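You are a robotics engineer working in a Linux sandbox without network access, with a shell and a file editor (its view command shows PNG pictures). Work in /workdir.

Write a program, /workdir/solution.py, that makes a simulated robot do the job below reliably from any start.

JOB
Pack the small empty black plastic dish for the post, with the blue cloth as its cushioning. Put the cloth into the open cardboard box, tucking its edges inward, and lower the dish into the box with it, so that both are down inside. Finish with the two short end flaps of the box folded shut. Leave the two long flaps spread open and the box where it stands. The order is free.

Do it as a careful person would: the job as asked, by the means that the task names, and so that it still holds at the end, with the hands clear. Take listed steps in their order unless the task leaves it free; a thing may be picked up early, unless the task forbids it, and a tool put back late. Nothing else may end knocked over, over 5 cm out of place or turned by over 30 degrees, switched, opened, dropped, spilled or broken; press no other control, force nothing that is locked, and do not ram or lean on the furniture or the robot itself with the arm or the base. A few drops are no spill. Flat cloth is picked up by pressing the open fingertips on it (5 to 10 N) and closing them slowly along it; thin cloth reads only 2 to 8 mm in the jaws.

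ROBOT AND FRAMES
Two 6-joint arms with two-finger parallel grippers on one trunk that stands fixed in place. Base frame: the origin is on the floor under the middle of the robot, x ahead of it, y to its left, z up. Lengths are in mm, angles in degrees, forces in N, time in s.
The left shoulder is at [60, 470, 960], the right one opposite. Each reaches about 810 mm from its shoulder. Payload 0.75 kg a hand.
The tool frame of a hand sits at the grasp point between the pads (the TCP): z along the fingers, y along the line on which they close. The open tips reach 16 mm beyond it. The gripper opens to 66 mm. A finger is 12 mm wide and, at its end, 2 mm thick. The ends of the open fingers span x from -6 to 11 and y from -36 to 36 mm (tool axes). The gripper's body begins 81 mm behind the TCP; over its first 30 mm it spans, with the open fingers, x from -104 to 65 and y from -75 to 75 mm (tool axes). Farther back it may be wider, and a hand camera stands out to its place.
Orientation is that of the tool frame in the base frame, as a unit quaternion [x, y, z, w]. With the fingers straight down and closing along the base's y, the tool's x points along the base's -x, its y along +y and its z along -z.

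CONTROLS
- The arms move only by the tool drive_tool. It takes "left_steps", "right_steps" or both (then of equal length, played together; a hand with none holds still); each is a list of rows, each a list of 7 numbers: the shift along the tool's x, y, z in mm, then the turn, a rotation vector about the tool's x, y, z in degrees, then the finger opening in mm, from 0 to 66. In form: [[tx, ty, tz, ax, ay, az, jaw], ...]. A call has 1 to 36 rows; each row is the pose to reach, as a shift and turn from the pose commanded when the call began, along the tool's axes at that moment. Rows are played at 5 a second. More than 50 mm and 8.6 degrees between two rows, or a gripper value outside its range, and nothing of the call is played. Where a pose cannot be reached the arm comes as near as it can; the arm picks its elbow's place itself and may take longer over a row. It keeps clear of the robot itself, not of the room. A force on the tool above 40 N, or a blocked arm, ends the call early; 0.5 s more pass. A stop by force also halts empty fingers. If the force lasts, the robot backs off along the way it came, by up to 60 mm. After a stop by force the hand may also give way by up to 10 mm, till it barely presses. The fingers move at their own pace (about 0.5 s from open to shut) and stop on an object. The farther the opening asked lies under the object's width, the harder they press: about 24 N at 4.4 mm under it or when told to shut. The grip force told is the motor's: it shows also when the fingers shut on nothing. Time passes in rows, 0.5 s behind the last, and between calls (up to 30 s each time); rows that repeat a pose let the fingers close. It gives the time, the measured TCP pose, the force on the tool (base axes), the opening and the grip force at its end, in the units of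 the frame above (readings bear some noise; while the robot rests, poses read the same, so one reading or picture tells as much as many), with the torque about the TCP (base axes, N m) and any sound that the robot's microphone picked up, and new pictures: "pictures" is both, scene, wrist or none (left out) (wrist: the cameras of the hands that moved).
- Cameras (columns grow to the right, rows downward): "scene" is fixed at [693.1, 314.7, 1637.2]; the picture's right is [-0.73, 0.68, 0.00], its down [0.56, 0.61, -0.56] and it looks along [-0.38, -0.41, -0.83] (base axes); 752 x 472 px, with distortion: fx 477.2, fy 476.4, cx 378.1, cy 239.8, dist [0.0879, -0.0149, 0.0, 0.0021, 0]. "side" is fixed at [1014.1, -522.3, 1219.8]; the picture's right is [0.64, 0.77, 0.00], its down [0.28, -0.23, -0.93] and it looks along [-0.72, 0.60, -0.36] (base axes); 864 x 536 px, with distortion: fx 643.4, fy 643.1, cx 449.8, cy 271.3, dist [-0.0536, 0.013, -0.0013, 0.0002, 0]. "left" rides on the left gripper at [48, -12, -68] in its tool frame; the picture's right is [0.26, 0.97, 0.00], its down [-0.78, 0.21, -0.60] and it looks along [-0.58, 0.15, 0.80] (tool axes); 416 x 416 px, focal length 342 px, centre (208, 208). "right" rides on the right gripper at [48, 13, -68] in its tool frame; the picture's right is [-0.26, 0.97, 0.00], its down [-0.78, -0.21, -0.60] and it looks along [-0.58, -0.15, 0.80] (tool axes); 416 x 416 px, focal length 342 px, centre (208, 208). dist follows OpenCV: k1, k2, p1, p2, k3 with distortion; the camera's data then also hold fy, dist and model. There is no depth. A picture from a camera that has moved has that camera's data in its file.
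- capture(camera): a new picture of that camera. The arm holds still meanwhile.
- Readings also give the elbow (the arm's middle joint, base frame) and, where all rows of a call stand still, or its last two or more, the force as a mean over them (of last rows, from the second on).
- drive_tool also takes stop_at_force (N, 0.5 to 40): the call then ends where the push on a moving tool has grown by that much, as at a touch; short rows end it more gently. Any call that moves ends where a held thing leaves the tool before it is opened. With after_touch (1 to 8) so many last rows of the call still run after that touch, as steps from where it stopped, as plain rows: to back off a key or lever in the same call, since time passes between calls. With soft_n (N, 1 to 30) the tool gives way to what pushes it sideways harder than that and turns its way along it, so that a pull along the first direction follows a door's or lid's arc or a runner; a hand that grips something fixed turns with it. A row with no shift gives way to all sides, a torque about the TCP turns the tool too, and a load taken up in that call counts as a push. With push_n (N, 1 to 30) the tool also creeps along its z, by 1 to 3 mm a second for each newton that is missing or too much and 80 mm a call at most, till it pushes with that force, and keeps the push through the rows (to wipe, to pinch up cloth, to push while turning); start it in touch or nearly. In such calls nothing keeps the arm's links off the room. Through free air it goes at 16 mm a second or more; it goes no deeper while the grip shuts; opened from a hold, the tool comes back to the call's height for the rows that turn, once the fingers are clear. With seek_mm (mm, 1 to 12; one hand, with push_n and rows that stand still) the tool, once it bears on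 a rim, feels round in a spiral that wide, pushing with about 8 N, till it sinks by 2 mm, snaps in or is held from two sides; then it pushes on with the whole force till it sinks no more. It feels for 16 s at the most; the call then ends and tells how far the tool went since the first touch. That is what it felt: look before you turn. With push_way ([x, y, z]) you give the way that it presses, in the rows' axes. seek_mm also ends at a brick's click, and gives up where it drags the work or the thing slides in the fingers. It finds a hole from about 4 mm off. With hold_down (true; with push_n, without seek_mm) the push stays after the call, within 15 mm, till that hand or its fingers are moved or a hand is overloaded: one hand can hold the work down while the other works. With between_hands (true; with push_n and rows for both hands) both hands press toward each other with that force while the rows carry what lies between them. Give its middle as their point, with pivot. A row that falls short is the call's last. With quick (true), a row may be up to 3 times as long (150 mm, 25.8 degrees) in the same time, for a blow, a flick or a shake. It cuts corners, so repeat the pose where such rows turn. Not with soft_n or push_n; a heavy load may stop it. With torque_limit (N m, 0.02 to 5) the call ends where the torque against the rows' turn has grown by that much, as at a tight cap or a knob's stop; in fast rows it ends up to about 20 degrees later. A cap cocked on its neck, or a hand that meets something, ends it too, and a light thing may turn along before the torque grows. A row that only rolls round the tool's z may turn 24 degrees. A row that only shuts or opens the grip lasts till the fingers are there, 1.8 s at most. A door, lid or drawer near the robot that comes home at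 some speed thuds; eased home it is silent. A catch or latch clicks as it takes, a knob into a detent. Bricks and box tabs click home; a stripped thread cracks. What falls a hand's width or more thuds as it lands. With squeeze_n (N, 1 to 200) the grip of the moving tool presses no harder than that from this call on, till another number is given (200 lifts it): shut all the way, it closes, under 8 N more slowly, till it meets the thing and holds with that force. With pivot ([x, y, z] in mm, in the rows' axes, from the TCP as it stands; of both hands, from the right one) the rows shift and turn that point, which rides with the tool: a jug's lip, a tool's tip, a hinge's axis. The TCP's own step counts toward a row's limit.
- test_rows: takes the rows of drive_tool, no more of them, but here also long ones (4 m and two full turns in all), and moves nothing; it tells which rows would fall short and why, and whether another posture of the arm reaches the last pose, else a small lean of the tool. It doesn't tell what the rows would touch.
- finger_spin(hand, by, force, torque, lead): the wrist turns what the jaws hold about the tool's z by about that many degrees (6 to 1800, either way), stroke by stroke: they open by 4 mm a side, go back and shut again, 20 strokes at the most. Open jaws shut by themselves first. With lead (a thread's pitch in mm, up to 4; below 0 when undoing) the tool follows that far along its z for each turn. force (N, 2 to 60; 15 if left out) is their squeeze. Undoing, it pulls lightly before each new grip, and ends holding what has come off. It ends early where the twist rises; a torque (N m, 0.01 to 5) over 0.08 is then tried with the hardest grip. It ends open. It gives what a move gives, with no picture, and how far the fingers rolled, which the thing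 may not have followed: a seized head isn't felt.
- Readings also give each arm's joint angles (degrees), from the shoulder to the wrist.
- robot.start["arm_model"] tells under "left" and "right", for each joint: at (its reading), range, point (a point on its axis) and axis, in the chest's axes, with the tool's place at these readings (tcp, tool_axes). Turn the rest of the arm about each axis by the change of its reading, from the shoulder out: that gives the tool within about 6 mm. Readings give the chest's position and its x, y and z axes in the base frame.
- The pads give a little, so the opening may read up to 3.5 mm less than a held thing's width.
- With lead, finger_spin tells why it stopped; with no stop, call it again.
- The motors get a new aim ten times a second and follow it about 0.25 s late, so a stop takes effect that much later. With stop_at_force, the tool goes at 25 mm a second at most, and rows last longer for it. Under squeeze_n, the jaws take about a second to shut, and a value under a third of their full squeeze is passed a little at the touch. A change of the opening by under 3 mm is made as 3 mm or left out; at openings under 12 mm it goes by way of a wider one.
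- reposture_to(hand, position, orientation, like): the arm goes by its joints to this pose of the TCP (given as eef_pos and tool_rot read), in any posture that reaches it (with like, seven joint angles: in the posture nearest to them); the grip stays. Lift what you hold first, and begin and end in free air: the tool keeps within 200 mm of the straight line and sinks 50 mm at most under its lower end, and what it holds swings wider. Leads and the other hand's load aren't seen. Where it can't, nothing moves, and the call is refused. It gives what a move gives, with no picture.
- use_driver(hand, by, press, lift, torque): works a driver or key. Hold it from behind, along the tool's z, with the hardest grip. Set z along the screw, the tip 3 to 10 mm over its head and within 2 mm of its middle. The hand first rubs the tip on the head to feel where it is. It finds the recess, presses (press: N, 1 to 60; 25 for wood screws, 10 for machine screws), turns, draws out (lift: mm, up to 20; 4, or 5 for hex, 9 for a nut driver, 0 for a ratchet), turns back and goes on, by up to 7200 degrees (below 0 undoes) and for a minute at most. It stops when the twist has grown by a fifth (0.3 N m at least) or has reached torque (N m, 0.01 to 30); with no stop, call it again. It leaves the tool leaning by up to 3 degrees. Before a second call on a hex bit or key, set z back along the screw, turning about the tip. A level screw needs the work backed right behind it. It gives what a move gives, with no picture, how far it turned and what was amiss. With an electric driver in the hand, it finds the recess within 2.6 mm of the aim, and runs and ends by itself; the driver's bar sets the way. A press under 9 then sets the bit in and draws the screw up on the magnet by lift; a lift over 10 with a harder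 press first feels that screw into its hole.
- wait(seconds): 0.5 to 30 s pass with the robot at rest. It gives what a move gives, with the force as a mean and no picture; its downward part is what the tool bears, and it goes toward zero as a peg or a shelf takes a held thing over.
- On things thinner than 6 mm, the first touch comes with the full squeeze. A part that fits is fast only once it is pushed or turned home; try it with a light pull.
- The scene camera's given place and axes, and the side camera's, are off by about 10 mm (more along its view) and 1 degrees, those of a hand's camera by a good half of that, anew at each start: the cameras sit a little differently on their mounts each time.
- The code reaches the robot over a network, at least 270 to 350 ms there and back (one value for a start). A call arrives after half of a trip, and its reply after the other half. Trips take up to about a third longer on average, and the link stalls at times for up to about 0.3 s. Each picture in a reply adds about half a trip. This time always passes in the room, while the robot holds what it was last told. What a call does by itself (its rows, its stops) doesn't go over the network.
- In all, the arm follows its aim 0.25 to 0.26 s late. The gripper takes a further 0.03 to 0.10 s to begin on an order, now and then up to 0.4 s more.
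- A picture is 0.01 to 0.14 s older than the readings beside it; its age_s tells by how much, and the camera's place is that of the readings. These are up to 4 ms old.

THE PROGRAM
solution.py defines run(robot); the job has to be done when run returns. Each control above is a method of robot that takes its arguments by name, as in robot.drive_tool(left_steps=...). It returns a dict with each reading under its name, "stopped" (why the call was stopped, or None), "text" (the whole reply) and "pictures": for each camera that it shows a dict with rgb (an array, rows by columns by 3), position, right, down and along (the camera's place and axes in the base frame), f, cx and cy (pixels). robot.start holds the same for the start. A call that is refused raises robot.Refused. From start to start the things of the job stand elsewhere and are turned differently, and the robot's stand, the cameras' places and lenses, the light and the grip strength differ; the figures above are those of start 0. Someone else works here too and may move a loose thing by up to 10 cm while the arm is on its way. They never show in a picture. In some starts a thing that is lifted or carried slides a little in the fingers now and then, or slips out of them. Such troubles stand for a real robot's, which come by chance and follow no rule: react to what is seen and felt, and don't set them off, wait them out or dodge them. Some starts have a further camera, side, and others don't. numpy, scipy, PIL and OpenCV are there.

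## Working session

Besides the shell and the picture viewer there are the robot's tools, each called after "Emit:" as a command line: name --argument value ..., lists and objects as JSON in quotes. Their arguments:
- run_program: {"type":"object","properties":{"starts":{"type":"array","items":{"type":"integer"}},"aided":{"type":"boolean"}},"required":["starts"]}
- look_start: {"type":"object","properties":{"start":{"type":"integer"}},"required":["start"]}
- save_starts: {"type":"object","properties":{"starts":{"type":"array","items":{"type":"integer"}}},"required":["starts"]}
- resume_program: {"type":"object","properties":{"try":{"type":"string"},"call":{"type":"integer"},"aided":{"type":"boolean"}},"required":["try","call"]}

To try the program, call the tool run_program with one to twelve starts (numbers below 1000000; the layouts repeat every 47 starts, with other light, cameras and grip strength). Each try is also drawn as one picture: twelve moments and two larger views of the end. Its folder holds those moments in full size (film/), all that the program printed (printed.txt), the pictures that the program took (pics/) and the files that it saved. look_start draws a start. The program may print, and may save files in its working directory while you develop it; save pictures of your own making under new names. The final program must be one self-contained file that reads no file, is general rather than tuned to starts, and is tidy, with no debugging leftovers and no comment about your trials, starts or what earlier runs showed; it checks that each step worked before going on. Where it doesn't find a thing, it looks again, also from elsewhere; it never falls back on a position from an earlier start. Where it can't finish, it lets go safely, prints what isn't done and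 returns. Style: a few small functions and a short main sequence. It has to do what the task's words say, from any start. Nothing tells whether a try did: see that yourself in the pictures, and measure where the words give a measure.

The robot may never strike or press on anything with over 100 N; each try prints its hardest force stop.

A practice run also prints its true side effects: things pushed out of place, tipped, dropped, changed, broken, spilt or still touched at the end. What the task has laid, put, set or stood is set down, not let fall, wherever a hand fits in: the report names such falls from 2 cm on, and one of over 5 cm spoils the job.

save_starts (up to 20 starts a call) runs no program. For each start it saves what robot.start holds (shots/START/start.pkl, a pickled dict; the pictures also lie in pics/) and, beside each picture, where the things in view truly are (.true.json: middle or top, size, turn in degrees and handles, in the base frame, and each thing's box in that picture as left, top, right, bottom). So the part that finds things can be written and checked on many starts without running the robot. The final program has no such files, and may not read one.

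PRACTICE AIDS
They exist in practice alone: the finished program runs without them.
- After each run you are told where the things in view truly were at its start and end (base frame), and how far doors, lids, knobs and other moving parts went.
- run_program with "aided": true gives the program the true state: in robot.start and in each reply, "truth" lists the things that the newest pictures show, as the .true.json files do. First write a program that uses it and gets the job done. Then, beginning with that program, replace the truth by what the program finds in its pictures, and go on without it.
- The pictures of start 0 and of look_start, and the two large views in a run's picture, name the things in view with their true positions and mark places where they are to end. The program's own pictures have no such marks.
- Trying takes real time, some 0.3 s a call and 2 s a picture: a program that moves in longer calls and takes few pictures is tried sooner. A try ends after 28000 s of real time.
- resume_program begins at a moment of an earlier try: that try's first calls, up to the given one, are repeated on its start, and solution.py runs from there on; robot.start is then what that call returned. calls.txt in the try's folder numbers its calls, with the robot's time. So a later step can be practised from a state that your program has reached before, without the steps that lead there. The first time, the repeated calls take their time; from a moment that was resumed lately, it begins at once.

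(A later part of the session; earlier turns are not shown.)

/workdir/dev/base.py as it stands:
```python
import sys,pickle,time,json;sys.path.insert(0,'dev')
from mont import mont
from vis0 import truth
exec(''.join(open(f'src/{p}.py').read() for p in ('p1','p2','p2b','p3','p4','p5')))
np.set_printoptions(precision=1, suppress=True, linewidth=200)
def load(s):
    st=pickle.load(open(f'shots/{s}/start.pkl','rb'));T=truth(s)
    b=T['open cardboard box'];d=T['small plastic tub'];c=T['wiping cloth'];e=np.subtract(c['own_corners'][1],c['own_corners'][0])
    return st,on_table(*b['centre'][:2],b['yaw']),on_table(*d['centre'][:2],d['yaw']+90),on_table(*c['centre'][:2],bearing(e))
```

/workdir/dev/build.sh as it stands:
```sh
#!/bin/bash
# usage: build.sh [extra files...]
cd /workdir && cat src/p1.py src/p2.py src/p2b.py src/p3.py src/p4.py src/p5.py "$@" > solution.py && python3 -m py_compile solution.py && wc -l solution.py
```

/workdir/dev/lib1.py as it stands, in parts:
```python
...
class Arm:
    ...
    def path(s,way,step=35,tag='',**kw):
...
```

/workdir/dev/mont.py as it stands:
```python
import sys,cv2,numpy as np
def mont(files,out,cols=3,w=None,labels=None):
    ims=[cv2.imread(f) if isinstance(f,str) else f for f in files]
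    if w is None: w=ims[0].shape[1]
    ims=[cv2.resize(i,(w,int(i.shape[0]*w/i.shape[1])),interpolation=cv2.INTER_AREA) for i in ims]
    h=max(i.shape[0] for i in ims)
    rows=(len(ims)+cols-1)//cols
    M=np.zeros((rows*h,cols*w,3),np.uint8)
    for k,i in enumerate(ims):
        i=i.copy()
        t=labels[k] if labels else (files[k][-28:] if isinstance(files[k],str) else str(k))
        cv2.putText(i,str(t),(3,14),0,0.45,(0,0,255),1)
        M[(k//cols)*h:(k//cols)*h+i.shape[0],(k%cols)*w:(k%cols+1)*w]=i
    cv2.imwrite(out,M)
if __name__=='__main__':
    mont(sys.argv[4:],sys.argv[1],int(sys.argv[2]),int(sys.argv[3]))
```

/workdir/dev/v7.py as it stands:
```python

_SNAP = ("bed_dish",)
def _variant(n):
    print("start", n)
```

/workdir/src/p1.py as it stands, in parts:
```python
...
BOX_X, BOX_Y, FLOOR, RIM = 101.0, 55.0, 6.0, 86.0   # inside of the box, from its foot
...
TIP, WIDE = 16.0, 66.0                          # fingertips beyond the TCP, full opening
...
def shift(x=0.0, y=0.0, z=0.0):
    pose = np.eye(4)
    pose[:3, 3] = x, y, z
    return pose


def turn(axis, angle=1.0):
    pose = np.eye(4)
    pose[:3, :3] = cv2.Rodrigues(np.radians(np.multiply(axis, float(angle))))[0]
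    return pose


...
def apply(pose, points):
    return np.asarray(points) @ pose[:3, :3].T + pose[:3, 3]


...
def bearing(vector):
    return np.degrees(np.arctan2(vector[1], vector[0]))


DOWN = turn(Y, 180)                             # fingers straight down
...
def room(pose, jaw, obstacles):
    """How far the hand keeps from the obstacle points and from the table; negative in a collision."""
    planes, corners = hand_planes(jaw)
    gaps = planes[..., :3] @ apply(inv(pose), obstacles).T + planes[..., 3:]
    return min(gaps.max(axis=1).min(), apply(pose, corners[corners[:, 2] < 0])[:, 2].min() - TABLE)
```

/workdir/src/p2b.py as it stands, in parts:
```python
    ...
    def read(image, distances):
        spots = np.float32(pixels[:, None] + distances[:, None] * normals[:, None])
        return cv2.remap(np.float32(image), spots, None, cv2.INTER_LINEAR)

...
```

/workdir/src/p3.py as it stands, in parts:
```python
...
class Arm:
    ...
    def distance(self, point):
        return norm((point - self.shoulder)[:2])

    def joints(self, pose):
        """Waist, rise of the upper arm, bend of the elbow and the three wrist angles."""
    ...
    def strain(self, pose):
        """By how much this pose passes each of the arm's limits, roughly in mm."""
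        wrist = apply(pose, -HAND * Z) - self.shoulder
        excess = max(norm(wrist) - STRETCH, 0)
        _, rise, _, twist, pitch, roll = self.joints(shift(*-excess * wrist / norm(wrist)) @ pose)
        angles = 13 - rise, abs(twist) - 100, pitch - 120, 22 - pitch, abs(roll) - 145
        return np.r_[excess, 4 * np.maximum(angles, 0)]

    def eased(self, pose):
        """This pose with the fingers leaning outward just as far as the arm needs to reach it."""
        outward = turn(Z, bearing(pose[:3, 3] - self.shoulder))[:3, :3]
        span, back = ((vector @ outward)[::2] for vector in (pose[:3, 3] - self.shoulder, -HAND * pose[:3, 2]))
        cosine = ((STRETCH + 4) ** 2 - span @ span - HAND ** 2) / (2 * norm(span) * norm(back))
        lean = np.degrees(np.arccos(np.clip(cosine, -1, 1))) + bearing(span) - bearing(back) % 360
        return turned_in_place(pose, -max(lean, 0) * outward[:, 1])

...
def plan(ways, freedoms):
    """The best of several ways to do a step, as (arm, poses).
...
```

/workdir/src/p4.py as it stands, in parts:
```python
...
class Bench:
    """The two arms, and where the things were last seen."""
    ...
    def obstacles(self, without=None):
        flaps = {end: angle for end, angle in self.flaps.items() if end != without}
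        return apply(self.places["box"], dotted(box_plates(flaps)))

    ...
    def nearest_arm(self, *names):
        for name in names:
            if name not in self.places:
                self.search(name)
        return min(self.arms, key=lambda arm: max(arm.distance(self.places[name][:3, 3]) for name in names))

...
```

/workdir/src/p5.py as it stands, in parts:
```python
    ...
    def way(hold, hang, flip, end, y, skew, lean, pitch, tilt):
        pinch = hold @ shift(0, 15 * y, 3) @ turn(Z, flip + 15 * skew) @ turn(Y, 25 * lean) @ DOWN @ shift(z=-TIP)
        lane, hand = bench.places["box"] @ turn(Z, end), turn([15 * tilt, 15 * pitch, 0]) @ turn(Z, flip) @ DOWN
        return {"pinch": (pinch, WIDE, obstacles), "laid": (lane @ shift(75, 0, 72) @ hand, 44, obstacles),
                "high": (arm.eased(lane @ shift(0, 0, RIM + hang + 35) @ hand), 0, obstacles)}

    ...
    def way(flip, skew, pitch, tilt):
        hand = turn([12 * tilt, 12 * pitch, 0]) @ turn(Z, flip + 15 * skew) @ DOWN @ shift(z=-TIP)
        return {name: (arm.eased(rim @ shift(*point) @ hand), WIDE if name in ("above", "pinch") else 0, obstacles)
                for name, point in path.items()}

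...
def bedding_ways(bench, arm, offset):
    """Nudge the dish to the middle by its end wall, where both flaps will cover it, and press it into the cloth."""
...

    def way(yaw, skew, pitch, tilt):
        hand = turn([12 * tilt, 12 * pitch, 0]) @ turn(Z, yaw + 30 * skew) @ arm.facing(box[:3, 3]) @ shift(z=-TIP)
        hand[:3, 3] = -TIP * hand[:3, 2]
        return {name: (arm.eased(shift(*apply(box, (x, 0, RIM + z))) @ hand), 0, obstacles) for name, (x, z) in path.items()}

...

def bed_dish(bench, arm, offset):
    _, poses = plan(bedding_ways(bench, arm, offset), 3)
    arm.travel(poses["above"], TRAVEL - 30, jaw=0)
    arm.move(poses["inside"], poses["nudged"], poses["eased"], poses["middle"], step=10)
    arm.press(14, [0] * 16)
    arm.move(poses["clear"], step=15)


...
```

```bash
cd /workdir; python3 - <<'EOF'
s=open('src/p5.py').read()
a=s.index('    def way(yaw, skew, pitch, tilt):'); b=s.index('def bed_dish')
s=s[:a]+'''    def way(skew, pitch, tilt):
        yaw = bearing(box[:3, 3] - arm.shoulder) + 30 * skew
        hand = turn([12 * tilt, 12 * pitch, 0]) @ turn(Z, yaw) @ DOWN @ shift(z=-TIP)
        return {name: (arm.eased(shift(*apply(box, (x, 0, RIM + z))) @ hand), 0, obstacles)
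                for name, (x, z) in path.items()}

    return [(arm, way)]


'''+s[b:]
open('src/p5.py','w').write(s)
EOF
cat > dev/t20.py <<'EOF'
exec(open('dev/base.py').read())
class R: pass
import os
for s in sorted(int(x) for x in os.listdir('shots'))[:47]:
    st,B,D,C=load(s);r=R();r.start=st;b=Bench(r);b.places=dict(box=B,dish=D,cloth=C)
    arm=b.nearest_arm('box'); out=[]
    for off in (25,-25):
        _,P=plan(bedding_ways(b,arm,off),3); ob=b.obstacles()
        out.append(([int(room(p,0,ob)) for p in P.values()],int(max(arm.strain(p).max() for p in P.values())),int(np.degrees(np.arccos(-P['nudged'][2,2]))),int(np.degrees(np.arccos(-P['pressed'][2,2]))), int(arm.joints(P['middle'])[5])))
    print(s,int(arm.distance(B[:3,3])),out)
EOF
python3 dev/t20.py
```

```text
0 497 [([64, 26, 11, 26, 41, 11, 64], 0, 1, 1, 12), ([64, 28, 28, 33, 34, 11, 64], 0, 0, 0, 0)]
1 562 [([61, 22, 21, 28, 28, 14, 62], 4, 5, 0, 0), ([60, 22, 10, 21, 26, 12, 60], 4, 5, 5, 1)]
2 574 [([62, 30, 27, 36, 43, 17, 62], 4, 11, 0, 0), ([64, 29, 11, 24, 44, 15, 62], 4, 0, 0, 0)]
3 556 [([67, 30, 19, 35, 38, 19, 67], 0, 0, 0, 0), ([67, 30, 19, 35, 38, 19, 67], 0, 0, 0, 0)]
4 504 [([62, 24, 20, 29, 29, 14, 62], 0, 0, 0, 0), ([62, 23, 11, 21, 29, 10, 62], 0, 2, 2, 0)]
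5 512 [([63, 28, 9, 19, 32, 10, 63], 0, 1, 1, 0), ([64, 27, 27, 33, 32, 12, 64], 0, 0, 0, 0)]
6 549 [([62, 26, 25, 29, 30, 13, 62], 4, 2, 0, 0), ([62, 23, 11, 21, 29, 11, 62], 0, 2, 2, -1)]
7 545 [([64, 29, 27, 38, 38, 12, 64], 4, 2, 0, 0), ([64, 26, 11, 26, 41, 12, 64], 0, 1, 1, 5)]
8 529 [([64, 28, 11, 25, 43, 13, 64], 0, 1, 1, 4), ([65, 30, 30, 40, 40, 13, 65], 0, 0, 0, 0)]
9 525 [([62, 23, 11, 21, 30, 11, 62], 0, 3, 3, -1), ([62, 23, 19, 29, 29, 14, 62], 0, 0, 0, 0)]
10 565 [([65, 27, 19, 33, 33, 19, 65], 4, 0, 0, 0), ([64, 28, 19, 33, 33, 19, 65], 4, 0, 0, 0)]
11 546 [([65, 29, 27, 39, 39, 13, 65], 4, 3, 0, 0), ([65, 29, 8, 22, 39, 13, 65], 0, 0, 0, 0)]
12 535 [([62, 25, 25, 30, 31, 12, 62], 0, 0, 0, 0), ([62, 24, 11, 21, 30, 11, 62], 0, 2, 2, -2)]
13 567 [([61, 26, 21, 29, 31, 12, 62], 4, 8, 0, 0), ([58, 21, 9, 20, 27, 10, 58], 4, 6, 6, -3)]
14 596 [([62, 24, 18, 28, 28, 14, 62], 4, 8, 3, 0), ([61, 23, 19, 30, 28, 14, 62], 4, 0, 3, 0)]
15 531 [([64, 28, 29, 37, 36, 12, 64], 0, 0, 0, 0), ([64, 26, 11, 26, 41, 11, 64], 0, 1, 1, -8)]
16 583 [([63, 30, 10, 22, 43, 17, 61], 4, 0, 0, 7), ([59, 27, 22, 33, 38, 13, 60], 4, 13, 0, 0)]
17 535 [([65, 29, 29, 39, 40, 13, 65], 3, 0, 0, 0), ([64, 28, 11, 25, 43, 13, 64], 0, 1, 1, -3)]
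18 475 [([65, 30, 30, 40, 40, 13, 65], 0, 0, 0, 0), ([64, 28, 11, 25, 43, 13, 64], 0, 1, 1, 3)]
19 491 [([62, 24, 11, 21, 30, 11, 62], 0, 2, 2, -1), ([62, 25, 23, 29, 30, 14, 62], 0, 0, 0, 0)]
20 494 [([65, 30, 30, 41, 41, 14, 65], 0, 0, 0, 0), ([64, 29, 11, 24, 43, 14, 65], 0, 0, 0, -2)]
21 430 [([63, 25, 10, 20, 32, 9, 63], 0, 2, 2, -5), ([62, 26, 25, 31, 30, 11, 63], 0, 0, 0, 0)]
22 585 [([60, 27, 11, 23, 36, 11, 59], 4, 3, 1, 0), ([59, 27, 22, 32, 37, 12, 60], 4, 14, 0, 0)]
23 458 [([62, 26, 9, 19, 32, 10, 62], 0, 1, 1, -4), ([63, 24, 24, 31, 30, 13, 63], 0, 0, 0, 0)]
24 607 [([57, 19, 14, 22, 26, 11, 58], 4, 16, 6, 0), ([59, 20, 9, 19, 26, 11, 58], 4, 0, 6, 0)]
25 526 [([62, 26, 9, 19, 33, 10, 62], 0, 1, 1, 4), ([63, 27, 26, 31, 32, 12, 63], 0, 0, 0, 0)]
26 476 [([64, 26, 26, 33, 32, 11, 63], 0, 0, 0, 0), ([63, 27, 9, 19, 32, 10, 63], 0, 1, 1, 0)]
27 547 [([67, 30, 19, 35, 37, 19, 67], 0, 0, 0, 0), ([67, 30, 19, 35, 37, 19, 67], 0, 0, 0, 0)]
28 417 [([64, 26, 11, 26, 41, 11, 64], 0, 1, 1, -8), ([64, 29, 29, 36, 35, 12, 64], 0, 0, 0, 0)]
29 581 [([61, 27, 11, 23, 41, 15, 59], 4, 2, 2, 9), ([60, 28, 22, 33, 36, 12, 61], 4, 12, 0, 0)]
30 572 [([61, 28, 22, 34, 35, 12, 62], 4, 10, 0, 0), ([63, 28, 9, 21, 36, 10, 62], 4, 1, 1, 0)]
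31 556 [([63, 28, 25, 35, 35, 11, 64], 4, 5, 0, 0), ([62, 24, 10, 24, 38, 12, 62], 0, 4, 4, -6)]
32 454 [([64, 26, 11, 26, 41, 11, 64], 0, 1, 1, 8), ([64, 28, 28, 37, 36, 12, 64], 0, 0, 0, 0)]
33 542 [([64, 26, 11, 26, 41, 11, 64], 0, 1, 1, 13), ([64, 28, 27, 33, 34, 11, 64], 3, 1, 0, 0)]
34 488 [([61, 23, 10, 20, 30, 11, 61], 0, 3, 3, 4), ([62, 24, 19, 30, 28, 13, 62], 0, 0, 0, 0)]
35 581 [([63, 30, 11, 23, 44, 16, 62], 4, 0, 0, 3), ([60, 28, 25, 34, 41, 14, 60], 4, 13, 0, 0)]
36 536 [([63, 28, 28, 35, 34, 13, 63], 0, 1, 1, 0), ([64, 26, 11, 26, 41, 11, 64], 0, 1, 1, 9)]
37 601 [([57, 22, 11, 21, 28, 13, 56], 4, 3, 5, 1), ([56, 22, 15, 26, 30, 15, 57], 4, 17, 4, 0)]
38 536 [([64, 23, 14, 29, 28, 14, 64], 0, 0, 0, 0), ([64, 23, 19, 30, 28, 14, 64], 0, 0, 0, 0)]
39 482 [([62, 26, 26, 31, 31, 12, 62], 0, 0, 0, 0), ([62, 26, 8, 18, 31, 10, 62], 0, 0, 0, 0)]
40 452 [([62, 23, 11, 21, 30, 11, 62], 0, 3, 3, -3), ([62, 22, 19, 29, 28, 14, 62], 0, 0, 0, 0)]
41 340 [([67, 29, 19, 35, 36, 19, 67], 0, 0, 0, 0), ([67, 29, 19, 35, 36, 19, 67], 0, 0, 0, 0)]
42 560 [([58, 20, 10, 21, 25, 11, 58], 0, 7, 7, -2), ([62, 23, 22, 29, 27, 13, 62], 4, 5, 0, 0)]
43 594 [([60, 30, 11, 24, 40, 19, 60], 4, 0, 2, 1), ([59, 29, 22, 31, 40, 19, 60], 4, 16, 2, 0)]
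44 470 [([65, 30, 30, 40, 40, 13, 65], 0, 0, 0, 0), ([64, 28, 11, 25, 43, 13, 64], 0, 1, 1, -3)]
45 399 [([64, 26, 10, 21, 36, 10, 64], 0, 1, 1, 2), ([64, 28, 28, 34, 35, 12, 64], 0, 0, 0, 0)]
46 561 [([63, 29, 25, 38, 39, 13, 65], 4, 7, 0, 0), ([64, 29, 11, 24, 43, 15, 65], 3, 0, 0, 5)]
```

```bash
cd /workdir; dev/build.sh dev/key.py dev/v7.py dev/debug.py
```

```text
1070 solution.py
```

Emit:
run_program --starts '[87,107,112,114,116,117,119,121,122,123,125,127]' --aided true

```text
start 87: the program ran to its end; ended at 224 s after 90 calls; force stops 0; side effects: none; picture: runs/022_start87/film.png
truly, at the start (base frame, mm): wiping cloth middle [573.0, -250.0, 764.0], its own corners [[558.0, -59.0, 764.0], [388.0, -256.0, 765.0], [585.0, -430.0, 764.0], [755.0, -234.0, 765.0]], 100% lying open; small plastic tub middle [523.0, 83.0, 780.0], turned -166.0 degrees; left box flap middle [230.0, -151.0, 870.0], turned to -30.0 degrees (shut 90.0, open -12.0); right box flap middle [450.0, -80.0, 870.0], turned to -30.0 degrees (shut 90.0, open -12.0); rear box flap middle [315.0, -37.0, 854.0], turned to -80.0 degrees (shut 90.0, open -12.0); front box flap middle [365.0, -193.0, 854.0], turned to -80.0 degrees (shut 90.0, open -12.0); open cardboard box middle [340.0, -115.0, 804.0], turned 18.0 degrees
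truly, at the end (base frame, mm): wiping cloth middle [328.0, -126.0, 782.0], its own corners [[312.0, -121.0, 769.0], [391.0, -117.0, 776.0], [407.0, -130.0, 770.0], [268.0, -119.0, 770.0]], 30% lying open; small plastic tub middle [329.0, -110.0, 817.0], turned -79.0 degrees; left box flap middle [259.0, -137.0, 848.0], turned to 90.0 degrees (shut 90.0, open -12.0); right box flap middle [404.0, -110.0, 848.0], turned to 90.0 degrees (shut 90.0, open -12.0); front box flap middle [346.0, -204.0, 854.0], turned to -80.0 degrees (shut 90.0, open -12.0); open cardboard box middle [331.0, -123.0, 804.0], turned 11.0 degrees; rear box flap middle [316.0, -43.0, 854.0], turned to -80.0 degrees (shut 90.0, open -12.0)
truly, parts that move: left box flap turns from 90 (shut) to -12 (open) degrees: -30 at the start, -30.1 to 90 on the way, 90 at the end; right box flap turns from 90 (shut) to -12 (open) degrees: -30 at the start, -33.1 to 90 on the way, 90 at the end; rear box flap turns from 90 (shut) to -12 (open) degrees: -80 at the start, -80 to -80 on the way, -80 at the end; front box flap turns from 90 (shut) to -12 (open) degrees: -80 at the start, -80 to -80 on the way, -80 at the end

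start 107: the program ran to its end; ended at 245 s after 97 calls; force stops 0; side effects: none; picture: runs/022_start107/film.png
truly, at the start (base frame, mm): wiping cloth middle [608.0, -214.0, 764.0], its own corners [[593.0, -24.0, 764.0], [424.0, -221.0, 765.0], [620.0, -395.0, 764.0], [790.0, -198.0, 765.0]], 100% lying open; box top [419.0, -31.0, 767.0], turned -152.0 degrees; small plastic tub middle [595.0, 116.0, 780.0], turned 133.0 degrees; left box flap middle [521.0, 23.0, 870.0], turned to -30.0 degrees (shut 90.0, open -12.0); right box flap middle [316.0, -85.0, 870.0], turned to -30.0 degrees (shut 90.0, open -12.0); rear box flap middle [457.0, -103.0, 854.0], turned to -80.0 degrees (shut 90.0, open -12.0); front box flap middle [380.0, 41.0, 854.0], turned to -80.0 degrees (shut 90.0, open -12.0); open cardboard box middle [419.0, -31.0, 804.0], turned -152.0 degrees
truly, at the end (base frame, mm): wiping cloth middle [398.0, -38.0, 783.0], its own corners [[433.0, 36.0, 771.0], [323.0, -63.0, 770.0], [312.0, -45.0, 779.0], [437.0, -29.0, 772.0]], 29% lying open; box top [415.0, -32.0, 767.0], turned -154.0 degrees; small plastic tub middle [423.0, -22.0, 813.0], turned -77.0 degrees; left box flap middle [481.0, 1.0, 848.0], turned to 90.0 degrees (shut 90.0, open -12.0); right box flap middle [349.0, -64.0, 849.0], turned to 88.4 degrees (shut 90.0, open -12.0); rear box flap middle [451.0, -105.0, 854.0], turned to -80.0 degrees (shut 90.0, open -12.0)
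truly, parts that move: left box flap turns from 90 (shut) to -12 (open) degrees: -30 at the start, -30.8 to 90 on the way, 90 at the end; right box flap turns from 90 (shut) to -12 (open) degrees: -30 at the start, -30.1 to 88.4 on the way, 88.4 at the end; rear box flap turns from 90 (shut) to -12 (open) degrees: -80 at the start, -80 to -80 on the way, -80 at the end; front box flap turns from 90 (shut) to -12 (open) degrees: -80 at the start, -80 to -80 on the way, -80 at the end

start 112: the program ran to its end; ended at 228 s after 83 calls; force stops 0; side effects: none; picture: runs/022_start112/film.png
truly, at the start (base frame, mm): wiping cloth middle [573.0, -179.0, 764.0], its own corners [[558.0, 12.0, 764.0], [388.0, -186.0, 765.0], [585.0, -360.0, 764.0], [755.0, -163.0, 765.0]], 100% lying open; box top [342.0, -87.0, 767.0], turned -131.0 degrees; small plastic tub middle [478.0, 54.0, 780.0], turned 74.0 degrees; left box flap middle [418.0, 0.0, 870.0], turned to -30.0 degrees (shut 90.0, open -12.0); right box flap middle [265.0, -174.0, 870.0], turned to -30.0 degrees (shut 90.0, open -12.0); front box flap middle [280.0, -33.0, 854.0], turned to -80.0 degrees (shut 90.0, open -12.0); rear box flap middle [403.0, -141.0, 854.0], turned to -80.0 degrees (shut 90.0, open -12.0); open cardboard box middle [342.0, -87.0, 804.0], turned -131.0 degrees
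truly, at the end (base frame, mm): wiping cloth middle [356.0, -68.0, 783.0], its own corners [[353.0, -148.0, 770.0], [407.0, -14.0, 770.0], [393.0, 9.0, 772.0], [260.0, -102.0, 771.0]], 29% lying open; small plastic tub middle [344.0, -77.0, 814.0], turned 149.0 degrees; left box flap middle [395.0, -21.0, 848.0], turned to 90.0 degrees (shut 90.0, open -12.0); right box flap middle [301.0, -135.0, 848.0], turned to 90.0 degrees (shut 90.0, open -12.0); rear box flap middle [411.0, -131.0, 854.0], turned to -80.0 degrees (shut 90.0, open -12.0); front box flap middle [285.0, -26.0, 854.0], turned to -80.0 degrees (shut 90.0, open -12.0)
truly, parts that move: left box flap turns from 90 (shut) to -12 (open) degrees: -30 at the start, -30.1 to 90 on the way, 90 at the end; right box flap turns from 90 (shut) to -12 (open) degrees: -30 at the start, -30.1 to 90 on the way, 90 at the end; front box flap turns from 90 (shut) to -12 (open) degrees: -80 at the start, -80 to -80 on the way, -80 at the end; rear box flap turns from 90 (shut) to -12 (open) degrees: -80 at the start, -80 to -80 on the way, -80 at the end

start 114: the program ran to its end; ended at 193 s after 80 calls; force stops 0; side effects: none; picture: runs/022_start114/film.png
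truly, at the start (base frame, mm): wiping cloth middle [573.0, -179.0, 764.0], its own corners [[558.0, 12.0, 764.0], [388.0, -186.0, 765.0], [585.0, -360.0, 764.0], [755.0, -163.0, 765.0]], 100% lying open; small plastic tub middle [600.0, 103.0, 780.0], turned -178.0 degrees; left box flap middle [397.0, 39.0, 870.0], turned to -30.0 degrees (shut 90.0, open -12.0); right box flap middle [278.0, -159.0, 870.0], turned to -30.0 degrees (shut 90.0, open -12.0); front box flap middle [267.0, -18.0, 854.0], turned to -80.0 degrees (shut 90.0, open -12.0); rear box flap middle [408.0, -102.0, 854.0], turned to -80.0 degrees (shut 90.0, open -12.0); open cardboard box middle [337.0, -60.0, 804.0], turned -121.0 degrees
truly, at the end (base frame, mm): wiping cloth middle [322.0, -64.0, 783.0], its own corners [[322.0, 21.0, 770.0], [318.0, -1.0, 769.0], [310.0, -94.0, 770.0], [338.0, -139.0, 770.0]], 27% lying open; small plastic tub middle [310.0, -87.0, 817.0], turned 159.0 degrees; left box flap middle [352.0, 2.0, 848.0], turned to 90.0 degrees (shut 90.0, open -12.0); right box flap middle [295.0, -134.0, 848.0], turned to 90.0 degrees (shut 90.0, open -12.0); rear box flap middle [399.0, -98.0, 854.0], turned to -80.0 degrees (shut 90.0, open -12.0); front box flap middle [248.0, -34.0, 854.0], turned to -80.0 degrees (shut 90.0, open -12.0)
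truly, parts that move: left box flap turns from 90 (shut) to -12 (open) degrees: -30 at the start, -30.4 to 90 on the way, 90 at the end; right box flap turns from 90 (shut) to -12 (open) degrees: -30 at the start, -30.1 to 90 on the way, 90 at the end; front box flap turns from 90 (shut) to -12 (open) degrees: -80 at the start, -80 to -80 on the way, -80 at the end; rear box flap turns from 90 (shut) to -12 (open) degrees: -80 at the start, -80 to -80 on the way, -80 at the end

start 116: the program ran to its end; ended at 241 s after 95 calls; force stops 0; side effects: none; picture: runs/022_start116/film.png
truly, at the start (base frame, mm): wiping cloth middle [644.0, -179.0, 764.0], its own corners [[629.0, 12.0, 764.0], [459.0, -186.0, 765.0], [656.0, -360.0, 764.0], [826.0, -163.0, 765.0]], 100% lying open; box top [419.0, -8.0, 767.0], turned 43.0 degrees; small plastic tub middle [544.0, 111.0, 780.0], turned -132.0 degrees; left box flap middle [334.0, -87.0, 870.0], turned to -30.0 degrees (shut 90.0, open -12.0); right box flap middle [503.0, 71.0, 870.0], turned to -30.0 degrees (shut 90.0, open -12.0); rear box flap middle [363.0, 51.0, 854.0], turned to -80.0 degrees (shut 90.0, open -12.0); front box flap middle [474.0, -68.0, 854.0], turned to -80.0 degrees (shut 90.0, open -12.0); open cardboard box middle [419.0, -8.0, 804.0], turned 43.0 degrees
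truly, at the end (base frame, mm): wiping cloth middle [406.0, -36.0, 785.0], its own corners [[424.0, 36.0, 770.0], [341.0, -91.0, 772.0], [352.0, -104.0, 781.0], [493.0, -27.0, 771.0]], 30% lying open; box top [415.0, -26.0, 767.0], turned 41.0 degrees; small plastic tub middle [401.0, -15.0, 812.0], turned -50.0 degrees; left box flap middle [359.0, -74.0, 848.0], turned to 90.0 degrees (shut 90.0, open -12.0); right box flap middle [471.0, 22.0, 848.0], turned to 90.0 degrees (shut 90.0, open -12.0); front box flap middle [468.0, -88.0, 854.0], turned to -80.0 degrees (shut 90.0, open -12.0)
truly, parts that move: left box flap turns from 90 (shut) to -12 (open) degrees: -30 at the start, -30.1 to 90 on the way, 90 at the end; right box flap turns from 90 (shut) to -12 (open) degrees: -30 at the start, -30.2 to 90 on the way, 90 at the end; rear box flap turns from 90 (shut) to -12 (open) degrees: -80 at the start, -80 to -80 on the way, -80 at the end; front box flap turns from 90 (shut) to -12 (open) degrees: -80 at the start, -80 to -80 on the way, -80 at the end

start 117: the program ran to its end; ended at 203 s after 81 calls; force stops 0; side effects: none; picture: runs/022_start117/film.png
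truly, at the start (base frame, mm): wiping cloth middle [573.0, -250.0, 764.0], its own corners [[558.0, -59.0, 764.0], [388.0, -256.0, 765.0], [585.0, -430.0, 764.0], [755.0, -234.0, 765.0]], 100% lying open; box top [351.0, -116.0, 767.0], turned 76.0 degrees; small plastic tub middle [519.0, 96.0, 780.0], turned -32.0 degrees; left box flap middle [323.0, -228.0, 870.0], turned to -30.0 degrees (shut 90.0, open -12.0); right box flap middle [378.0, -3.0, 870.0], turned to -30.0 degrees (shut 90.0, open -12.0); rear box flap middle [271.0, -97.0, 854.0], turned to -80.0 degrees (shut 90.0, open -12.0); front box flap middle [430.0, -135.0, 854.0], turned to -80.0 degrees (shut 90.0, open -12.0); open cardboard box middle [351.0, -116.0, 804.0], turned 76.0 degrees
truly, at the end (base frame, mm): wiping cloth middle [362.0, -137.0, 787.0], its own corners [[377.0, -147.0, 769.0], [363.0, -58.0, 770.0], [386.0, -32.0, 770.0], [303.0, -181.0, 770.0]], 24% lying open; small plastic tub middle [326.0, -123.0, 820.0], turned -19.0 degrees; left box flap middle [319.0, -191.0, 848.0], turned to 90.0 degrees (shut 90.0, open -12.0); right box flap middle [373.0, -53.0, 848.0], turned to 90.0 degrees (shut 90.0, open -12.0); front box flap middle [423.0, -152.0, 854.0], turned to -80.0 degrees (shut 90.0, open -12.0); rear box flap middle [270.0, -92.0, 854.0], turned to -80.0 degrees (shut 90.0, open -12.0); open cardboard box middle [346.0, -122.0, 804.0], turned 69.0 degrees
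truly, parts that move: left box flap turns from 90 (shut) to -12 (open) degrees: -30 at the start, -30.1 to 90 on the way, 90 at the end; right box flap turns from 90 (shut) to -12 (open) degrees: -30 at the start, -30.2 to 90 on the way, 90 at the end; rear box flap turns from 90 (shut) to -12 (open) degrees: -80 at the start, -80 to -80 on the way, -80 at the end; front box flap turns from 90 (shut) to -12 (open) degrees: -80 at the start, -80 to -80 on the way, -80 at the end

start 119: the program ran to its end; ended at 335 s after 129 calls; force stops 0; side effects: none; picture: runs/022_start119/film.png
truly, at the start (base frame, mm): wiping cloth middle [608.0, -143.0, 764.0], its own corners [[593.0, 47.0, 764.0], [424.0, -150.0, 765.0], [620.0, -324.0, 764.0], [790.0, -127.0, 765.0]], 100% lying open; box top [367.0, -42.0, 767.0], turned 34.0 degrees; small plastic tub middle [580.0, 192.0, 780.0], turned -101.0 degrees; left box flap middle [270.0, -106.0, 870.0], turned to -30.0 degrees (shut 90.0, open -12.0); right box flap middle [464.0, 22.0, 870.0], turned to -30.0 degrees (shut 90.0, open -12.0); front box flap middle [412.0, -110.0, 854.0], turned to -80.0 degrees (shut 90.0, open -12.0); rear box flap middle [322.0, 27.0, 854.0], turned to -80.0 degrees (shut 90.0, open -12.0); open cardboard box middle [367.0, -42.0, 804.0], turned 34.0 degrees
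truly, at the end (base frame, mm): wiping cloth middle [344.0, -70.0, 783.0], its own corners [[359.0, -102.0, 770.0], [420.0, -17.0, 771.0], [425.0, 10.0, 785.0], [320.0, -121.0, 770.0]], 30% lying open; small plastic tub middle [336.0, -56.0, 814.0], turned 122.0 degrees; left box flap middle [290.0, -99.0, 853.0], turned to 80.9 degrees (shut 90.0, open -12.0); right box flap middle [415.0, -18.0, 851.0], turned to 85.7 degrees (shut 90.0, open -12.0); front box flap middle [397.0, -127.0, 854.0], turned to -80.0 degrees (shut 90.0, open -12.0)
truly, parts that move: left box flap turns from 90 (shut) to -12 (open) degrees: -30 at the start, -30.1 to 82.3 on the way, 80.9 at the end; right box flap turns from 90 (shut) to -12 (open) degrees: -30 at the start, -30.1 to 85.7 on the way, 85.7 at the end; front box flap turns from 90 (shut) to -12 (open) degrees: -80 at the start, -80 to -80 on the way, -80 at the end; rear box flap turns from 90 (shut) to -12 (open) degrees: -80 at the start, -80 to -80 on the way, -80 at the end

start 121: the program ran to its end; ended at 233 s after 94 calls; force stops 0; side effects: none; picture: runs/022_start121/film.png
truly, at the start (base frame, mm): wiping cloth middle [608.0, -214.0, 764.0], its own corners [[593.0, -24.0, 764.0], [424.0, -221.0, 765.0], [620.0, -395.0, 764.0], [790.0, -198.0, 765.0]], 100% lying open; box top [410.0, -49.0, 767.0], turned 137.0 degrees; small plastic tub middle [539.0, 48.0, 780.0], turned 51.0 degrees; left box flap middle [494.0, -129.0, 870.0], turned to -30.0 degrees (shut 90.0, open -12.0); right box flap middle [326.0, 30.0, 870.0], turned to -30.0 degrees (shut 90.0, open -12.0); front box flap middle [466.0, 10.0, 854.0], turned to -80.0 degrees (shut 90.0, open -12.0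); rear box flap middle [354.0, -109.0, 854.0], turned to -80.0 degrees (shut 90.0, open -12.0); open cardboard box middle [410.0, -49.0, 804.0], turned 137.0 degrees
truly, at the end (base frame, mm): wiping cloth middle [415.0, -55.0, 787.0], its own corners [[402.0, -31.0, 769.0], [438.0, -105.0, 780.0], [475.0, -102.0, 771.0], [367.0, 3.0, 769.0]], 23% lying open; small plastic tub middle [408.0, -53.0, 821.0], turned 57.0 degrees; left box flap middle [494.0, -130.0, 870.0], turned to -30.1 degrees (shut 90.0, open -12.0); right box flap middle [326.0, 29.0, 870.0], turned to -30.1 degrees (shut 90.0, open -12.0); rear box flap middle [354.0, -111.0, 854.0], turned to -80.0 degrees (shut 90.0, open -12.0)
truly, parts that move: left box flap turns from 90 (shut) to -12 (open) degrees: -30 at the start, -30.1 to -30 on the way, -30.1 at the end; right box flap turns from 90 (shut) to -12 (open) degrees: -30 at the start, -30.1 to -30 on the way, -30.1 at the end; front box flap turns from 90 (shut) to -12 (open) degrees: -80 at the start, -80 to -80 on the way, -80 at the end; rear box flap turns from 90 (shut) to -12 (open) degrees: -80 at the start, -80 to -80 on the way, -80 at the end

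start 122: the program ran to its end; ended at 204 s after 81 calls; force stops 0; side effects: none; picture: runs/022_start122/film.png
truly, at the start (base frame, mm): wiping cloth middle [573.0, -250.0, 764.0], its own corners [[558.0, -59.0, 764.0], [388.0, -256.0, 765.0], [585.0, -430.0, 764.0], [755.0, -234.0, 765.0]], 100% lying open; box top [331.0, -153.0, 767.0], turned 61.0 degrees; small plastic tub middle [508.0, 43.0, 780.0], turned 47.0 degrees; left box flap middle [275.0, -254.0, 870.0], turned to -30.0 degrees (shut 90.0, open -12.0); right box flap middle [387.0, -52.0, 870.0], turned to -30.0 degrees (shut 90.0, open -12.0); rear box flap middle [259.0, -113.0, 854.0], turned to -80.0 degrees (shut 90.0, open -12.0); front box flap middle [402.0, -193.0, 854.0], turned to -80.0 degrees (shut 90.0, open -12.0); open cardboard box middle [331.0, -153.0, 804.0], turned 61.0 degrees
truly, at the end (base frame, mm): wiping cloth middle [347.0, -153.0, 783.0], its own corners [[352.0, -140.0, 770.0], [371.0, -53.0, 771.0], [364.0, -57.0, 776.0], [279.0, -176.0, 770.0]], 30% lying open; box top [349.0, -148.0, 767.0], turned 51.0 degrees; small plastic tub middle [339.0, -147.0, 815.0], turned -36.0 degrees; left box flap middle [302.0, -206.0, 848.0], turned to 90.0 degrees (shut 90.0, open -12.0); right box flap middle [395.0, -91.0, 849.0], turned to 90.0 degrees (shut 90.0, open -12.0); front box flap middle [413.0, -200.0, 854.0], turned to -80.0 degrees (shut 90.0, open -12.0); rear box flap middle [285.0, -97.0, 854.0], turned to -80.0 degrees (shut 90.0, open -12.0); open cardboard box middle [349.0, -148.0, 804.0], turned 51.0 degrees
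truly, parts that move: left box flap turns from 90 (shut) to -12 (open) degrees: -30 at the start, -30.1 to 90 on the way, 90 at the end; right box flap turns from 90 (shut) to -12 (open) degrees: -30 at the start, -38.8 to 90 on the way, 90 at the end; rear box flap turns from 90 (shut) to -12 (open) degrees: -80 at the start, -80 to -80 on the way, -80 at the end; front box flap turns from 90 (shut) to -12 (open) degrees: -80 at the start, -80 to -80 on the way, -80 at the end

start 123: the program ran to its end; ended at 226 s after 94 calls; force stops 0; side effects: none; picture: runs/022_start123/film.png
truly, at the start (base frame, mm): wiping cloth middle [608.0, -144.0, 764.0], its own corners [[593.0, 47.0, 764.0], [424.0, -150.0, 765.0], [620.0, -324.0, 764.0], [790.0, -128.0, 765.0]], 100% lying open; box top [419.0, -13.0, 767.0], turned 41.0 degrees; small plastic tub middle [585.0, 140.0, 780.0], turned -24.0 degrees; left box flap middle [331.0, -88.0, 870.0], turned to -30.0 degrees (shut 90.0, open -12.0); right box flap middle [507.0, 62.0, 870.0], turned to -30.0 degrees (shut 90.0, open -12.0); rear box flap middle [365.0, 50.0, 854.0], turned to -80.0 degrees (shut 90.0, open -12.0); front box flap middle [472.0, -75.0, 854.0], turned to -80.0 degrees (shut 90.0, open -12.0); open cardboard box middle [419.0, -13.0, 804.0], turned 41.0 degrees
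truly, at the end (base frame, mm): wiping cloth middle [405.0, -28.0, 783.0], its own corners [[404.0, 22.0, 770.0], [308.0, -47.0, 770.0], [324.0, -68.0, 771.0], [463.0, 7.0, 770.0]], 32% lying open; box top [412.0, -21.0, 767.0], turned 41.0 degrees; small plastic tub middle [380.0, -42.0, 817.0], turned -54.0 degrees; left box flap middle [325.0, -96.0, 870.0], turned to -30.1 degrees (shut 90.0, open -12.0); right box flap middle [500.0, 55.0, 870.0], turned to -30.1 degrees (shut 90.0, open -12.0); front box flap middle [466.0, -83.0, 854.0], turned to -80.0 degrees (shut 90.0, open -12.0); rear box flap middle [359.0, 41.0, 854.0], turned to -80.0 degrees (shut 90.0, open -12.0)
truly, parts that move: left box flap turns from 90 (shut) to -12 (open) degrees: -30 at the start, -30.1 to -30 on the way, -30.1 at the end; right box flap turns from 90 (shut) to -12 (open) degrees: -30 at the start, -30.1 to -30 on the way, -30.1 at the end; rear box flap turns from 90 (shut) to -12 (open) degrees: -80 at the start, -80 to -80 on the way, -80 at the end; front box flap turns from 90 (shut) to -12 (open) degrees: -80 at the start, -80 to -80 on the way, -80 at the end

start 125: the program ran to its end; ended at 217 s after 83 calls; force stops 0; side effects: none; picture: runs/022_start125/film.png
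truly, at the start (base frame, mm): wiping cloth middle [608.0, -214.0, 764.0], its own corners [[593.0, -24.0, 764.0], [424.0, -221.0, 765.0], [620.0, -395.0, 764.0], [790.0, -198.0, 765.0]], 100% lying open; box top [424.0, -49.0, 767.0], turned -118.0 degrees; small plastic tub middle [577.0, 57.0, 780.0], turned -143.0 degrees; left box flap middle [478.0, 54.0, 870.0], turned to -30.0 degrees (shut 90.0, open -12.0); right box flap middle [369.0, -151.0, 870.0], turned to -30.0 degrees (shut 90.0, open -12.0); rear box flap middle [496.0, -87.0, 854.0], turned to -80.0 degrees (shut 90.0, open -12.0); front box flap middle [351.0, -10.0, 854.0], turned to -80.0 degrees (shut 90.0, open -12.0); open cardboard box middle [424.0, -49.0, 804.0], turned -118.0 degrees
truly, at the end (base frame, mm): wiping cloth middle [424.0, -56.0, 783.0], its own corners [[424.0, 30.0, 772.0], [371.0, -120.0, 769.0], [361.0, -123.0, 770.0], [504.0, -19.0, 770.0]], 30% lying open; box top [428.0, -48.0, 767.0], turned -118.0 degrees; small plastic tub middle [438.0, -52.0, 812.0], turned -30.0 degrees; left box flap middle [464.0, 17.0, 848.0], turned to 90.0 degrees (shut 90.0, open -12.0); right box flap middle [393.0, -114.0, 849.0], turned to 88.9 degrees (shut 90.0, open -12.0)
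truly, parts that move: left box flap turns from 90 (shut) to -12 (open) degrees: -30 at the start, -30.1 to 90 on the way, 90 at the end; right box flap turns from 90 (shut) to -12 (open) degrees: -30 at the start, -30.1 to 90 on the way, 88.9 at the end; rear box flap turns from 90 (shut) to -12 (open) degrees: -80 at the start, -80 to -80 on the way, -80 at the end; front box flap turns from 90 (shut) to -12 (open) degrees: -80 at the start, -80 to -80 on the way, -80 at the end

start 127: the program ran to its end; ended at 198 s after 81 calls; force stops 0; side effects: none; picture: runs/022_start127/film.png
truly, at the start (base frame, mm): wiping cloth middle [608.0, -144.0, 764.0], its own corners [[593.0, 47.0, 764.0], [424.0, -150.0, 765.0], [620.0, -324.0, 764.0], [790.0, -128.0, 765.0]], 100% lying open; box top [356.0, -15.0, 767.0], turned 41.0 degrees; small plastic tub middle [564.0, 199.0, 780.0], turned 137.0 degrees; left box flap middle [269.0, -91.0, 870.0], turned to -30.0 degrees (shut 90.0, open -12.0); right box flap middle [443.0, 62.0, 870.0], turned to -30.0 degrees (shut 90.0, open -12.0); front box flap middle [410.0, -76.0, 854.0], turned to -80.0 degrees (shut 90.0, open -12.0); rear box flap middle [302.0, 47.0, 854.0], turned to -80.0 degrees (shut 90.0, open -12.0); open cardboard box middle [356.0, -15.0, 804.0], turned 41.0 degrees
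truly, at the end (base frame, mm): wiping cloth middle [344.0, -27.0, 786.0], its own corners [[373.0, 46.0, 770.0], [295.0, -31.0, 774.0], [260.0, -33.0, 773.0], [401.0, -9.0, 769.0]], 30% lying open; box top [363.0, -13.0, 767.0], turned 41.0 degrees; small plastic tub middle [375.0, -4.0, 803.0], turned 132.0 degrees; left box flap middle [307.0, -62.0, 848.0], turned to 90.0 degrees (shut 90.0, open -12.0); right box flap middle [418.0, 36.0, 848.0], turned to 90.0 degrees (shut 90.0, open -12.0); front box flap middle [417.0, -75.0, 854.0], turned to -80.0 degrees (shut 90.0, open -12.0); rear box flap middle [309.0, 49.0, 854.0], turned to -80.0 degrees (shut 90.0, open -12.0)
truly, parts that move: left box flap turns from 90 (shut) to -12 (open) degrees: -30 at the start, -30.1 to 90 on the way, 90 at the end; right box flap turns from 90 (shut) to -12 (open) degrees: -30 at the start, -30.1 to 90 on the way, 90 at the end; front box flap turns from 90 (shut) to -12 (open) degrees: -80 at the start, -80 to -80 on the way, -80 at the end; rear box flap turns from 90 (shut) to -12 (open) degrees: -80 at the start, -80 to -80 on the way, -80 at the end
```

```bash
cd /workdir; python3 dev/tl.py runs/022_* | cut -c1-200; for s in 121 123; do echo == $s; grep -E 'in box|Trouble|Not done|Traceback|Error' runs/022_start$s/printed.txt; done
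```

```text
022_start107 start None
    #21r:travel b(-1,-1,0) f-30/-30 c857
    !!Trouble: the dish is not in the fingers 
    #57r:travel b(-2,0,0) f-30/-30 d(-8,-8) top848 t11 c826
    #60r:bed_dish b(-2,0,0) f-30/-30 d(0,-4) top847 t10 c826
    #62r:bed_dish b(-2,0,0) f-30/-30 d(-4,-5) top835 t11 c826
    #64r:bed_dish b(-2,0,0) f-30/-30 d(-2,-4) top846 t11 c823
    #80r:travel b(-9,-5,0) f-31/88 d(-9,-6) top845 t10 c823
    #95l:travel b(-4,-1,-2) f90/88 d(-12,-6) top844 t10 c824
022_start112 start None
    #22r:travel b(0,0,0) f-30/-30 c838
    #44r:travel b(0,0,-1) f-30/-30 d(-8,-4) top856 t15 c825
    #49r:bed_dish b(0,0,-1) f-30/-30 d(-14,-6) top828 t6 c809
    #51r:bed_dish b(0,0,-1) f-30/-30 d(-7,-5) top848 t13 c813
    #67r:travel b(10,16,1) f-30/90 d(-2,-3) top848 t13 c814
    #81r:travel b(6,9,1) f90/90 d(2,-4) top847 t13 c813
022_start114 start None
    #21r:travel b(0,0,0) f-30/-30 c827
    #41r:travel b(0,0,0) f-30/-30 d(-6,-4) top845 t2 c806
    #44r:bed_dish b(0,0,0) f-30/-30 d(6,-1) top851 t8 c806
    #46r:bed_dish b(0,0,0) f-30/-30 d(2,-3) top829 t5 c800
    #48r:bed_dish b(0,0,0) f-30/-30 d(9,1) top850 t11 c805
    #64r:travel b(-7,0,3) f-30/90 d(24,-5) top854 t14 c809
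    #78r:travel b(-13,-6,8) f90/90 d(25,-5) top854 t14 c810
022_start116 start None
    #21r:travel b(-2,-2,0) f-30/-30 c844
    #55r:travel b(-2,-2,0) f-30/-30 d(4,16) top849 t12 c838
    #58r:bed_dish b(-2,-2,0) f-30/-30 d(-7,16) top847 t11 c838
    #60r:bed_dish b(-2,-2,0) f-30/-30 d(-3,15) top835 t13 c831
    #62r:bed_dish b(-2,-2,0) f-30/-30 d(-7,15) top847 t13 c836
    #79l:travel b(-3,-10,-2) f90/-30 d(-4,18) top845 t11 c837
    #93l:travel b(-4,-18,-2) f90/90 d(-3,18) top845 t11 c837
022_start117 start None
    #22r:travel b(0,0,0) f-30/-30 c846
    #42r:travel b(0,0,0) f-30/-30 d(4,12) top855 t36 c826
    #45r:bed_dish b(-19,1,-3) f-30/-30 d(5,19) top869 t25 c820
    #47r:bed_dish b(-16,5,-4) f-30/-30 d(5,18) top871 t26 c820
    #49r:bed_dish b(-21,4,-6) f-30/-30 d(4,19) top867 t25 c820
    #65r:travel b(-1,22,-7) f90/-30 d(4,19) top867 t23 c821
    #79r:travel b(-5,-6,-7) f90/90 d(-8,18) top860 t17 c823
022_start119 start None
    #22r:travel b(0,0,0) f-30/-30 c844
    #42r:travel b(0,0,-1) f-30/-30 d(-16,9) top864 t23 c820
    #47r:bed_dish b(0,0,-1) f-30/-30 d(-16,8) top840 t13 c809
    #49r:bed_dish b(0,0,-1) f-30/-30 d(-18,8) top859 t20 c816
    #56r:bed_dish b(0,0,-1) f-30/-30 d(-17,9) top838 t12 c809
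    #58r:bed_dish b(0,0,-1) f-30/-30 d(-19,9) top859 t20 c815
    #74r:travel b(3,3,0) f-30/56 d(-18,9) top859 t20 c815
    #88r:travel b(-14,-16,-1) f44/56 d(-15,10) top858 t20 c816
    !!Trouble: a short flap is not shut 
    #97r:travel b(-14,-16,-1) f44/86 d(-15,10) top858 t20 c816
    #105r:travel b(-14,-16,-1) f74/86 d(-15,10) top857 t19 c816
    !!Trouble: a short flap is not shut 
    #116r:travel b(-14,-16,-1) f79/86 d(-14,10) top854 t17 c813
    !!Trouble: a short flap is not shut 
    #127r:travel b(-14,-16,-1) f81/86 d(-13,11) top852 t17 c813
    !!Trouble: a short flap is not shut 
    !!Not done: folding the short flaps shut 
022_start121 start None
    #21r:travel b(0,0,0) f-30/-30 c836
    #41r:travel b(0,0,0) f-30/-30 d(-8,-2) top859 t13 c826
    #44r:bed_dish b(0,0,0) f-30/-30 d(-6,-2) top859 t13 c825
    #46r:bed_dish b(0,0,0) f-30/-30 d(-7,-4) top838 t10 c812
    #48r:bed_dish b(0,0,0) f-30/-30 d(-5,2) top858 t13 c822
    !!Trouble: the right hand did not arrive 
    #60r:bed_dish b(0,0,0) f-30/-30 d(-5,1) top838 t11 c812
    #62r:bed_dish b(0,-1,0) f-30/-30 d(-3,2) top858 t14 c822
    !!Trouble: the right hand did not arrive 
    #74r:bed_dish b(0,0,0) f-30/-30 d(-4,-1) top838 t11 c812
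    #76r:bed_dish b(0,-2,0) f-30/-30 d(-1,4) top858 t15 c822
    !!Trouble: the right hand did not arrive 
    #88r:bed_dish b(0,-2,0) f-30/-30 d(-1,3) top837 t12 c813
    #90r:bed_dish b(0,-2,0) f-30/-30 d(0,3) top858 t15 c822
    !!Trouble: the right hand did not arrive 
    !!Not done: lowering the dish into the box, folding the short flaps shut 
022_start122 start None
    #22r:travel b(0,0,0) f-30/-30 c837
    #42r:travel b(-1,1,0) f-30/-39 d(-7,9) top848 t16 c814
    #45r:bed_dish b(-1,1,0) f-30/-39 d(1,8) top849 t13 c814
    #47r:bed_dish b(-1,1,0) f-30/-39 d(2,1) top830 t6 c812
    #49r:bed_dish b(-1,1,0) f-30/-39 d(-2,8) top847 t12 c814
    #65r:travel b(11,10,-6) f90/-39 d(-4,9) top847 t13 c814
    #79r:travel b(18,5,-10) f90/90 d(-6,8) top847 t14 c815
022_start123 start None
    #21r:travel b(-2,-1,-1) f-30/-30 c836
    #41r:travel b(-2,-1,-1) f-30/-30 d(-31,9) top864 t23 c819
    #44r:bed_dish b(-2,-1,-1) f-30/-30 d(-31,9) top864 t22 c819
    #46r:bed_dish b(-2,-1,-1) f-30/-30 d(-30,8) top859 t23 c819
    #48r:bed_dish b(-2,-1,-1) f-30/-30 d(-40,5) top864 t23 c813
    !!Trouble: the right hand did not arrive 
    #60r:bed_dish b(-2,-1,-1) f-30/-30 d(-30,5) top854 t20 c813
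    #62r:bed_dish b(-2,-1,-1) f-30/-30 d(-39,4) top862 t22 c812
    !!Trouble: the right hand did not arrive 
    #74r:bed_dish b(-2,-1,-1) f-30/-30 d(-32,6) top858 t22 c812
    #76r:bed_dish b(-4,-4,0) f-30/-30 d(-40,4) top861 t21 c811
    !!Trouble: the right hand did not arrive 
    #88r:bed_dish b(-4,-4,0) f-30/-30 d(-32,6) top856 t21 c811
    #90r:bed_dish b(-7,-8,0) f-30/-30 d(-38,5) top860 t21 c811
    !!Trouble: the right hand did not arrive 
    !!Not done: lowering the dish into the box, folding the short flaps shut 
022_start125 start None
    #21r:travel b(-1,-1,0) f-30/-30 c845
    #43r:travel b(-1,-1,0) f-30/-30 d(-16,7) top845 t11 c844
    #46r:bed_dish b(-1,-1,0) f-30/-30 d(3,7) top849 t14 c843
    #48r:bed_dish b(-1,-1,0) f-30/-30 d(1,7) top825 t6 c830
    #50r:bed_dish b(-1,-1,0) f-30/-30 d(7,6) top847 t13 c837
    #66r:travel b(5,5,0) f-30/90 d(7,6) top846 t13 c838
    #81l:travel b(4,1,0) f90/89 d(-1,11) top843 t12 c841
022_start127 start None
    #21r:travel b(-4,-3,0) f-30/-30 c848
    #41r:travel b(-4,-3,0) f-30/-30 d(10,4) top831 t9 c853
    #44r:bed_dish b(-4,-3,0) f-30/-30 d(5,4) top832 t8 c855
    #46r:bed_dish b(-4,-3,0) f-30/-30 d(8,6) top817 t4 c853
    #48r:bed_dish b(-4,-3,0) f-30/-30 d(5,3) top829 t6 c856
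    #64r:travel b(6,8,0) f90/-30 d(7,2) top829 t7 c844
    #79l:travel b(7,2,0) f90/90 d(15,-1) top829 t8 c844
022_start87 start None
    #22r:travel b(1,-1,-1) f-30/-30 c821
    #37l:travel b(-11,-6,0) f-30/-29 c821
    #51r:travel b(-11,-5,0) f-30/-29 d(0,15) top840 t5 c804
    #54r:bed_dish b(-11,-5,0) f-30/-29 d(-1,14) top840 t5 c804
    #56r:bed_dish b(-11,-5,0) f-30/-29 d(3,10) top833 t9 c798
    #58r:bed_dish b(-11,-5,0) f-30/-29 d(0,11) top838 t2 c802
    #74r:travel b(0,-5,-4) f90/-29 d(-1,13) top838 t2 c802
    #88r:travel b(-9,-8,-7) f90/90 d(0,13) top839 t3 c802
== 121
   in box 0.1 None
   in box 0.1 9.502921698480717
   in box 0.15 None
   in box 0.15 -7.926583299717628
Trouble: the right hand did not arrive
   in box 0.15 -4.670716889428919
   in box 0.15 -4.642276422764228
Trouble: the right hand did not arrive
   in box 0.15 -2.6952264381884943
   in box 0.15 -2.870980870980871
Trouble: the right hand did not arrive
   in box 0.15 -1.1530278232405893
   in box 0.15 -1.1309328968903436
Trouble: the right hand did not arrive
Not done: lowering the dish into the box, folding the short flaps shut
== 123
   in box 0.1 None
   in box 0.1 -14.145545796737766
   in box 0.15 None
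   in box 0.15 -32.08808042125419
Trouble: the right hand did not arrive
   in box 0.15 -38.69608826479438
   in box 0.15 -38.69482151835093
Trouble: the right hand did not arrive
   in box 0.15 -38.191767068273094
   in box 0.15 -38.173869846001
Trouble: the right hand did not arrive
   in box 0.15 -38.22890397672163
   in box 0.15 -38.69539375928677
Trouble: the right hand did not arrive
Not done: lowering the dish into the box, folding the short flaps shut
```

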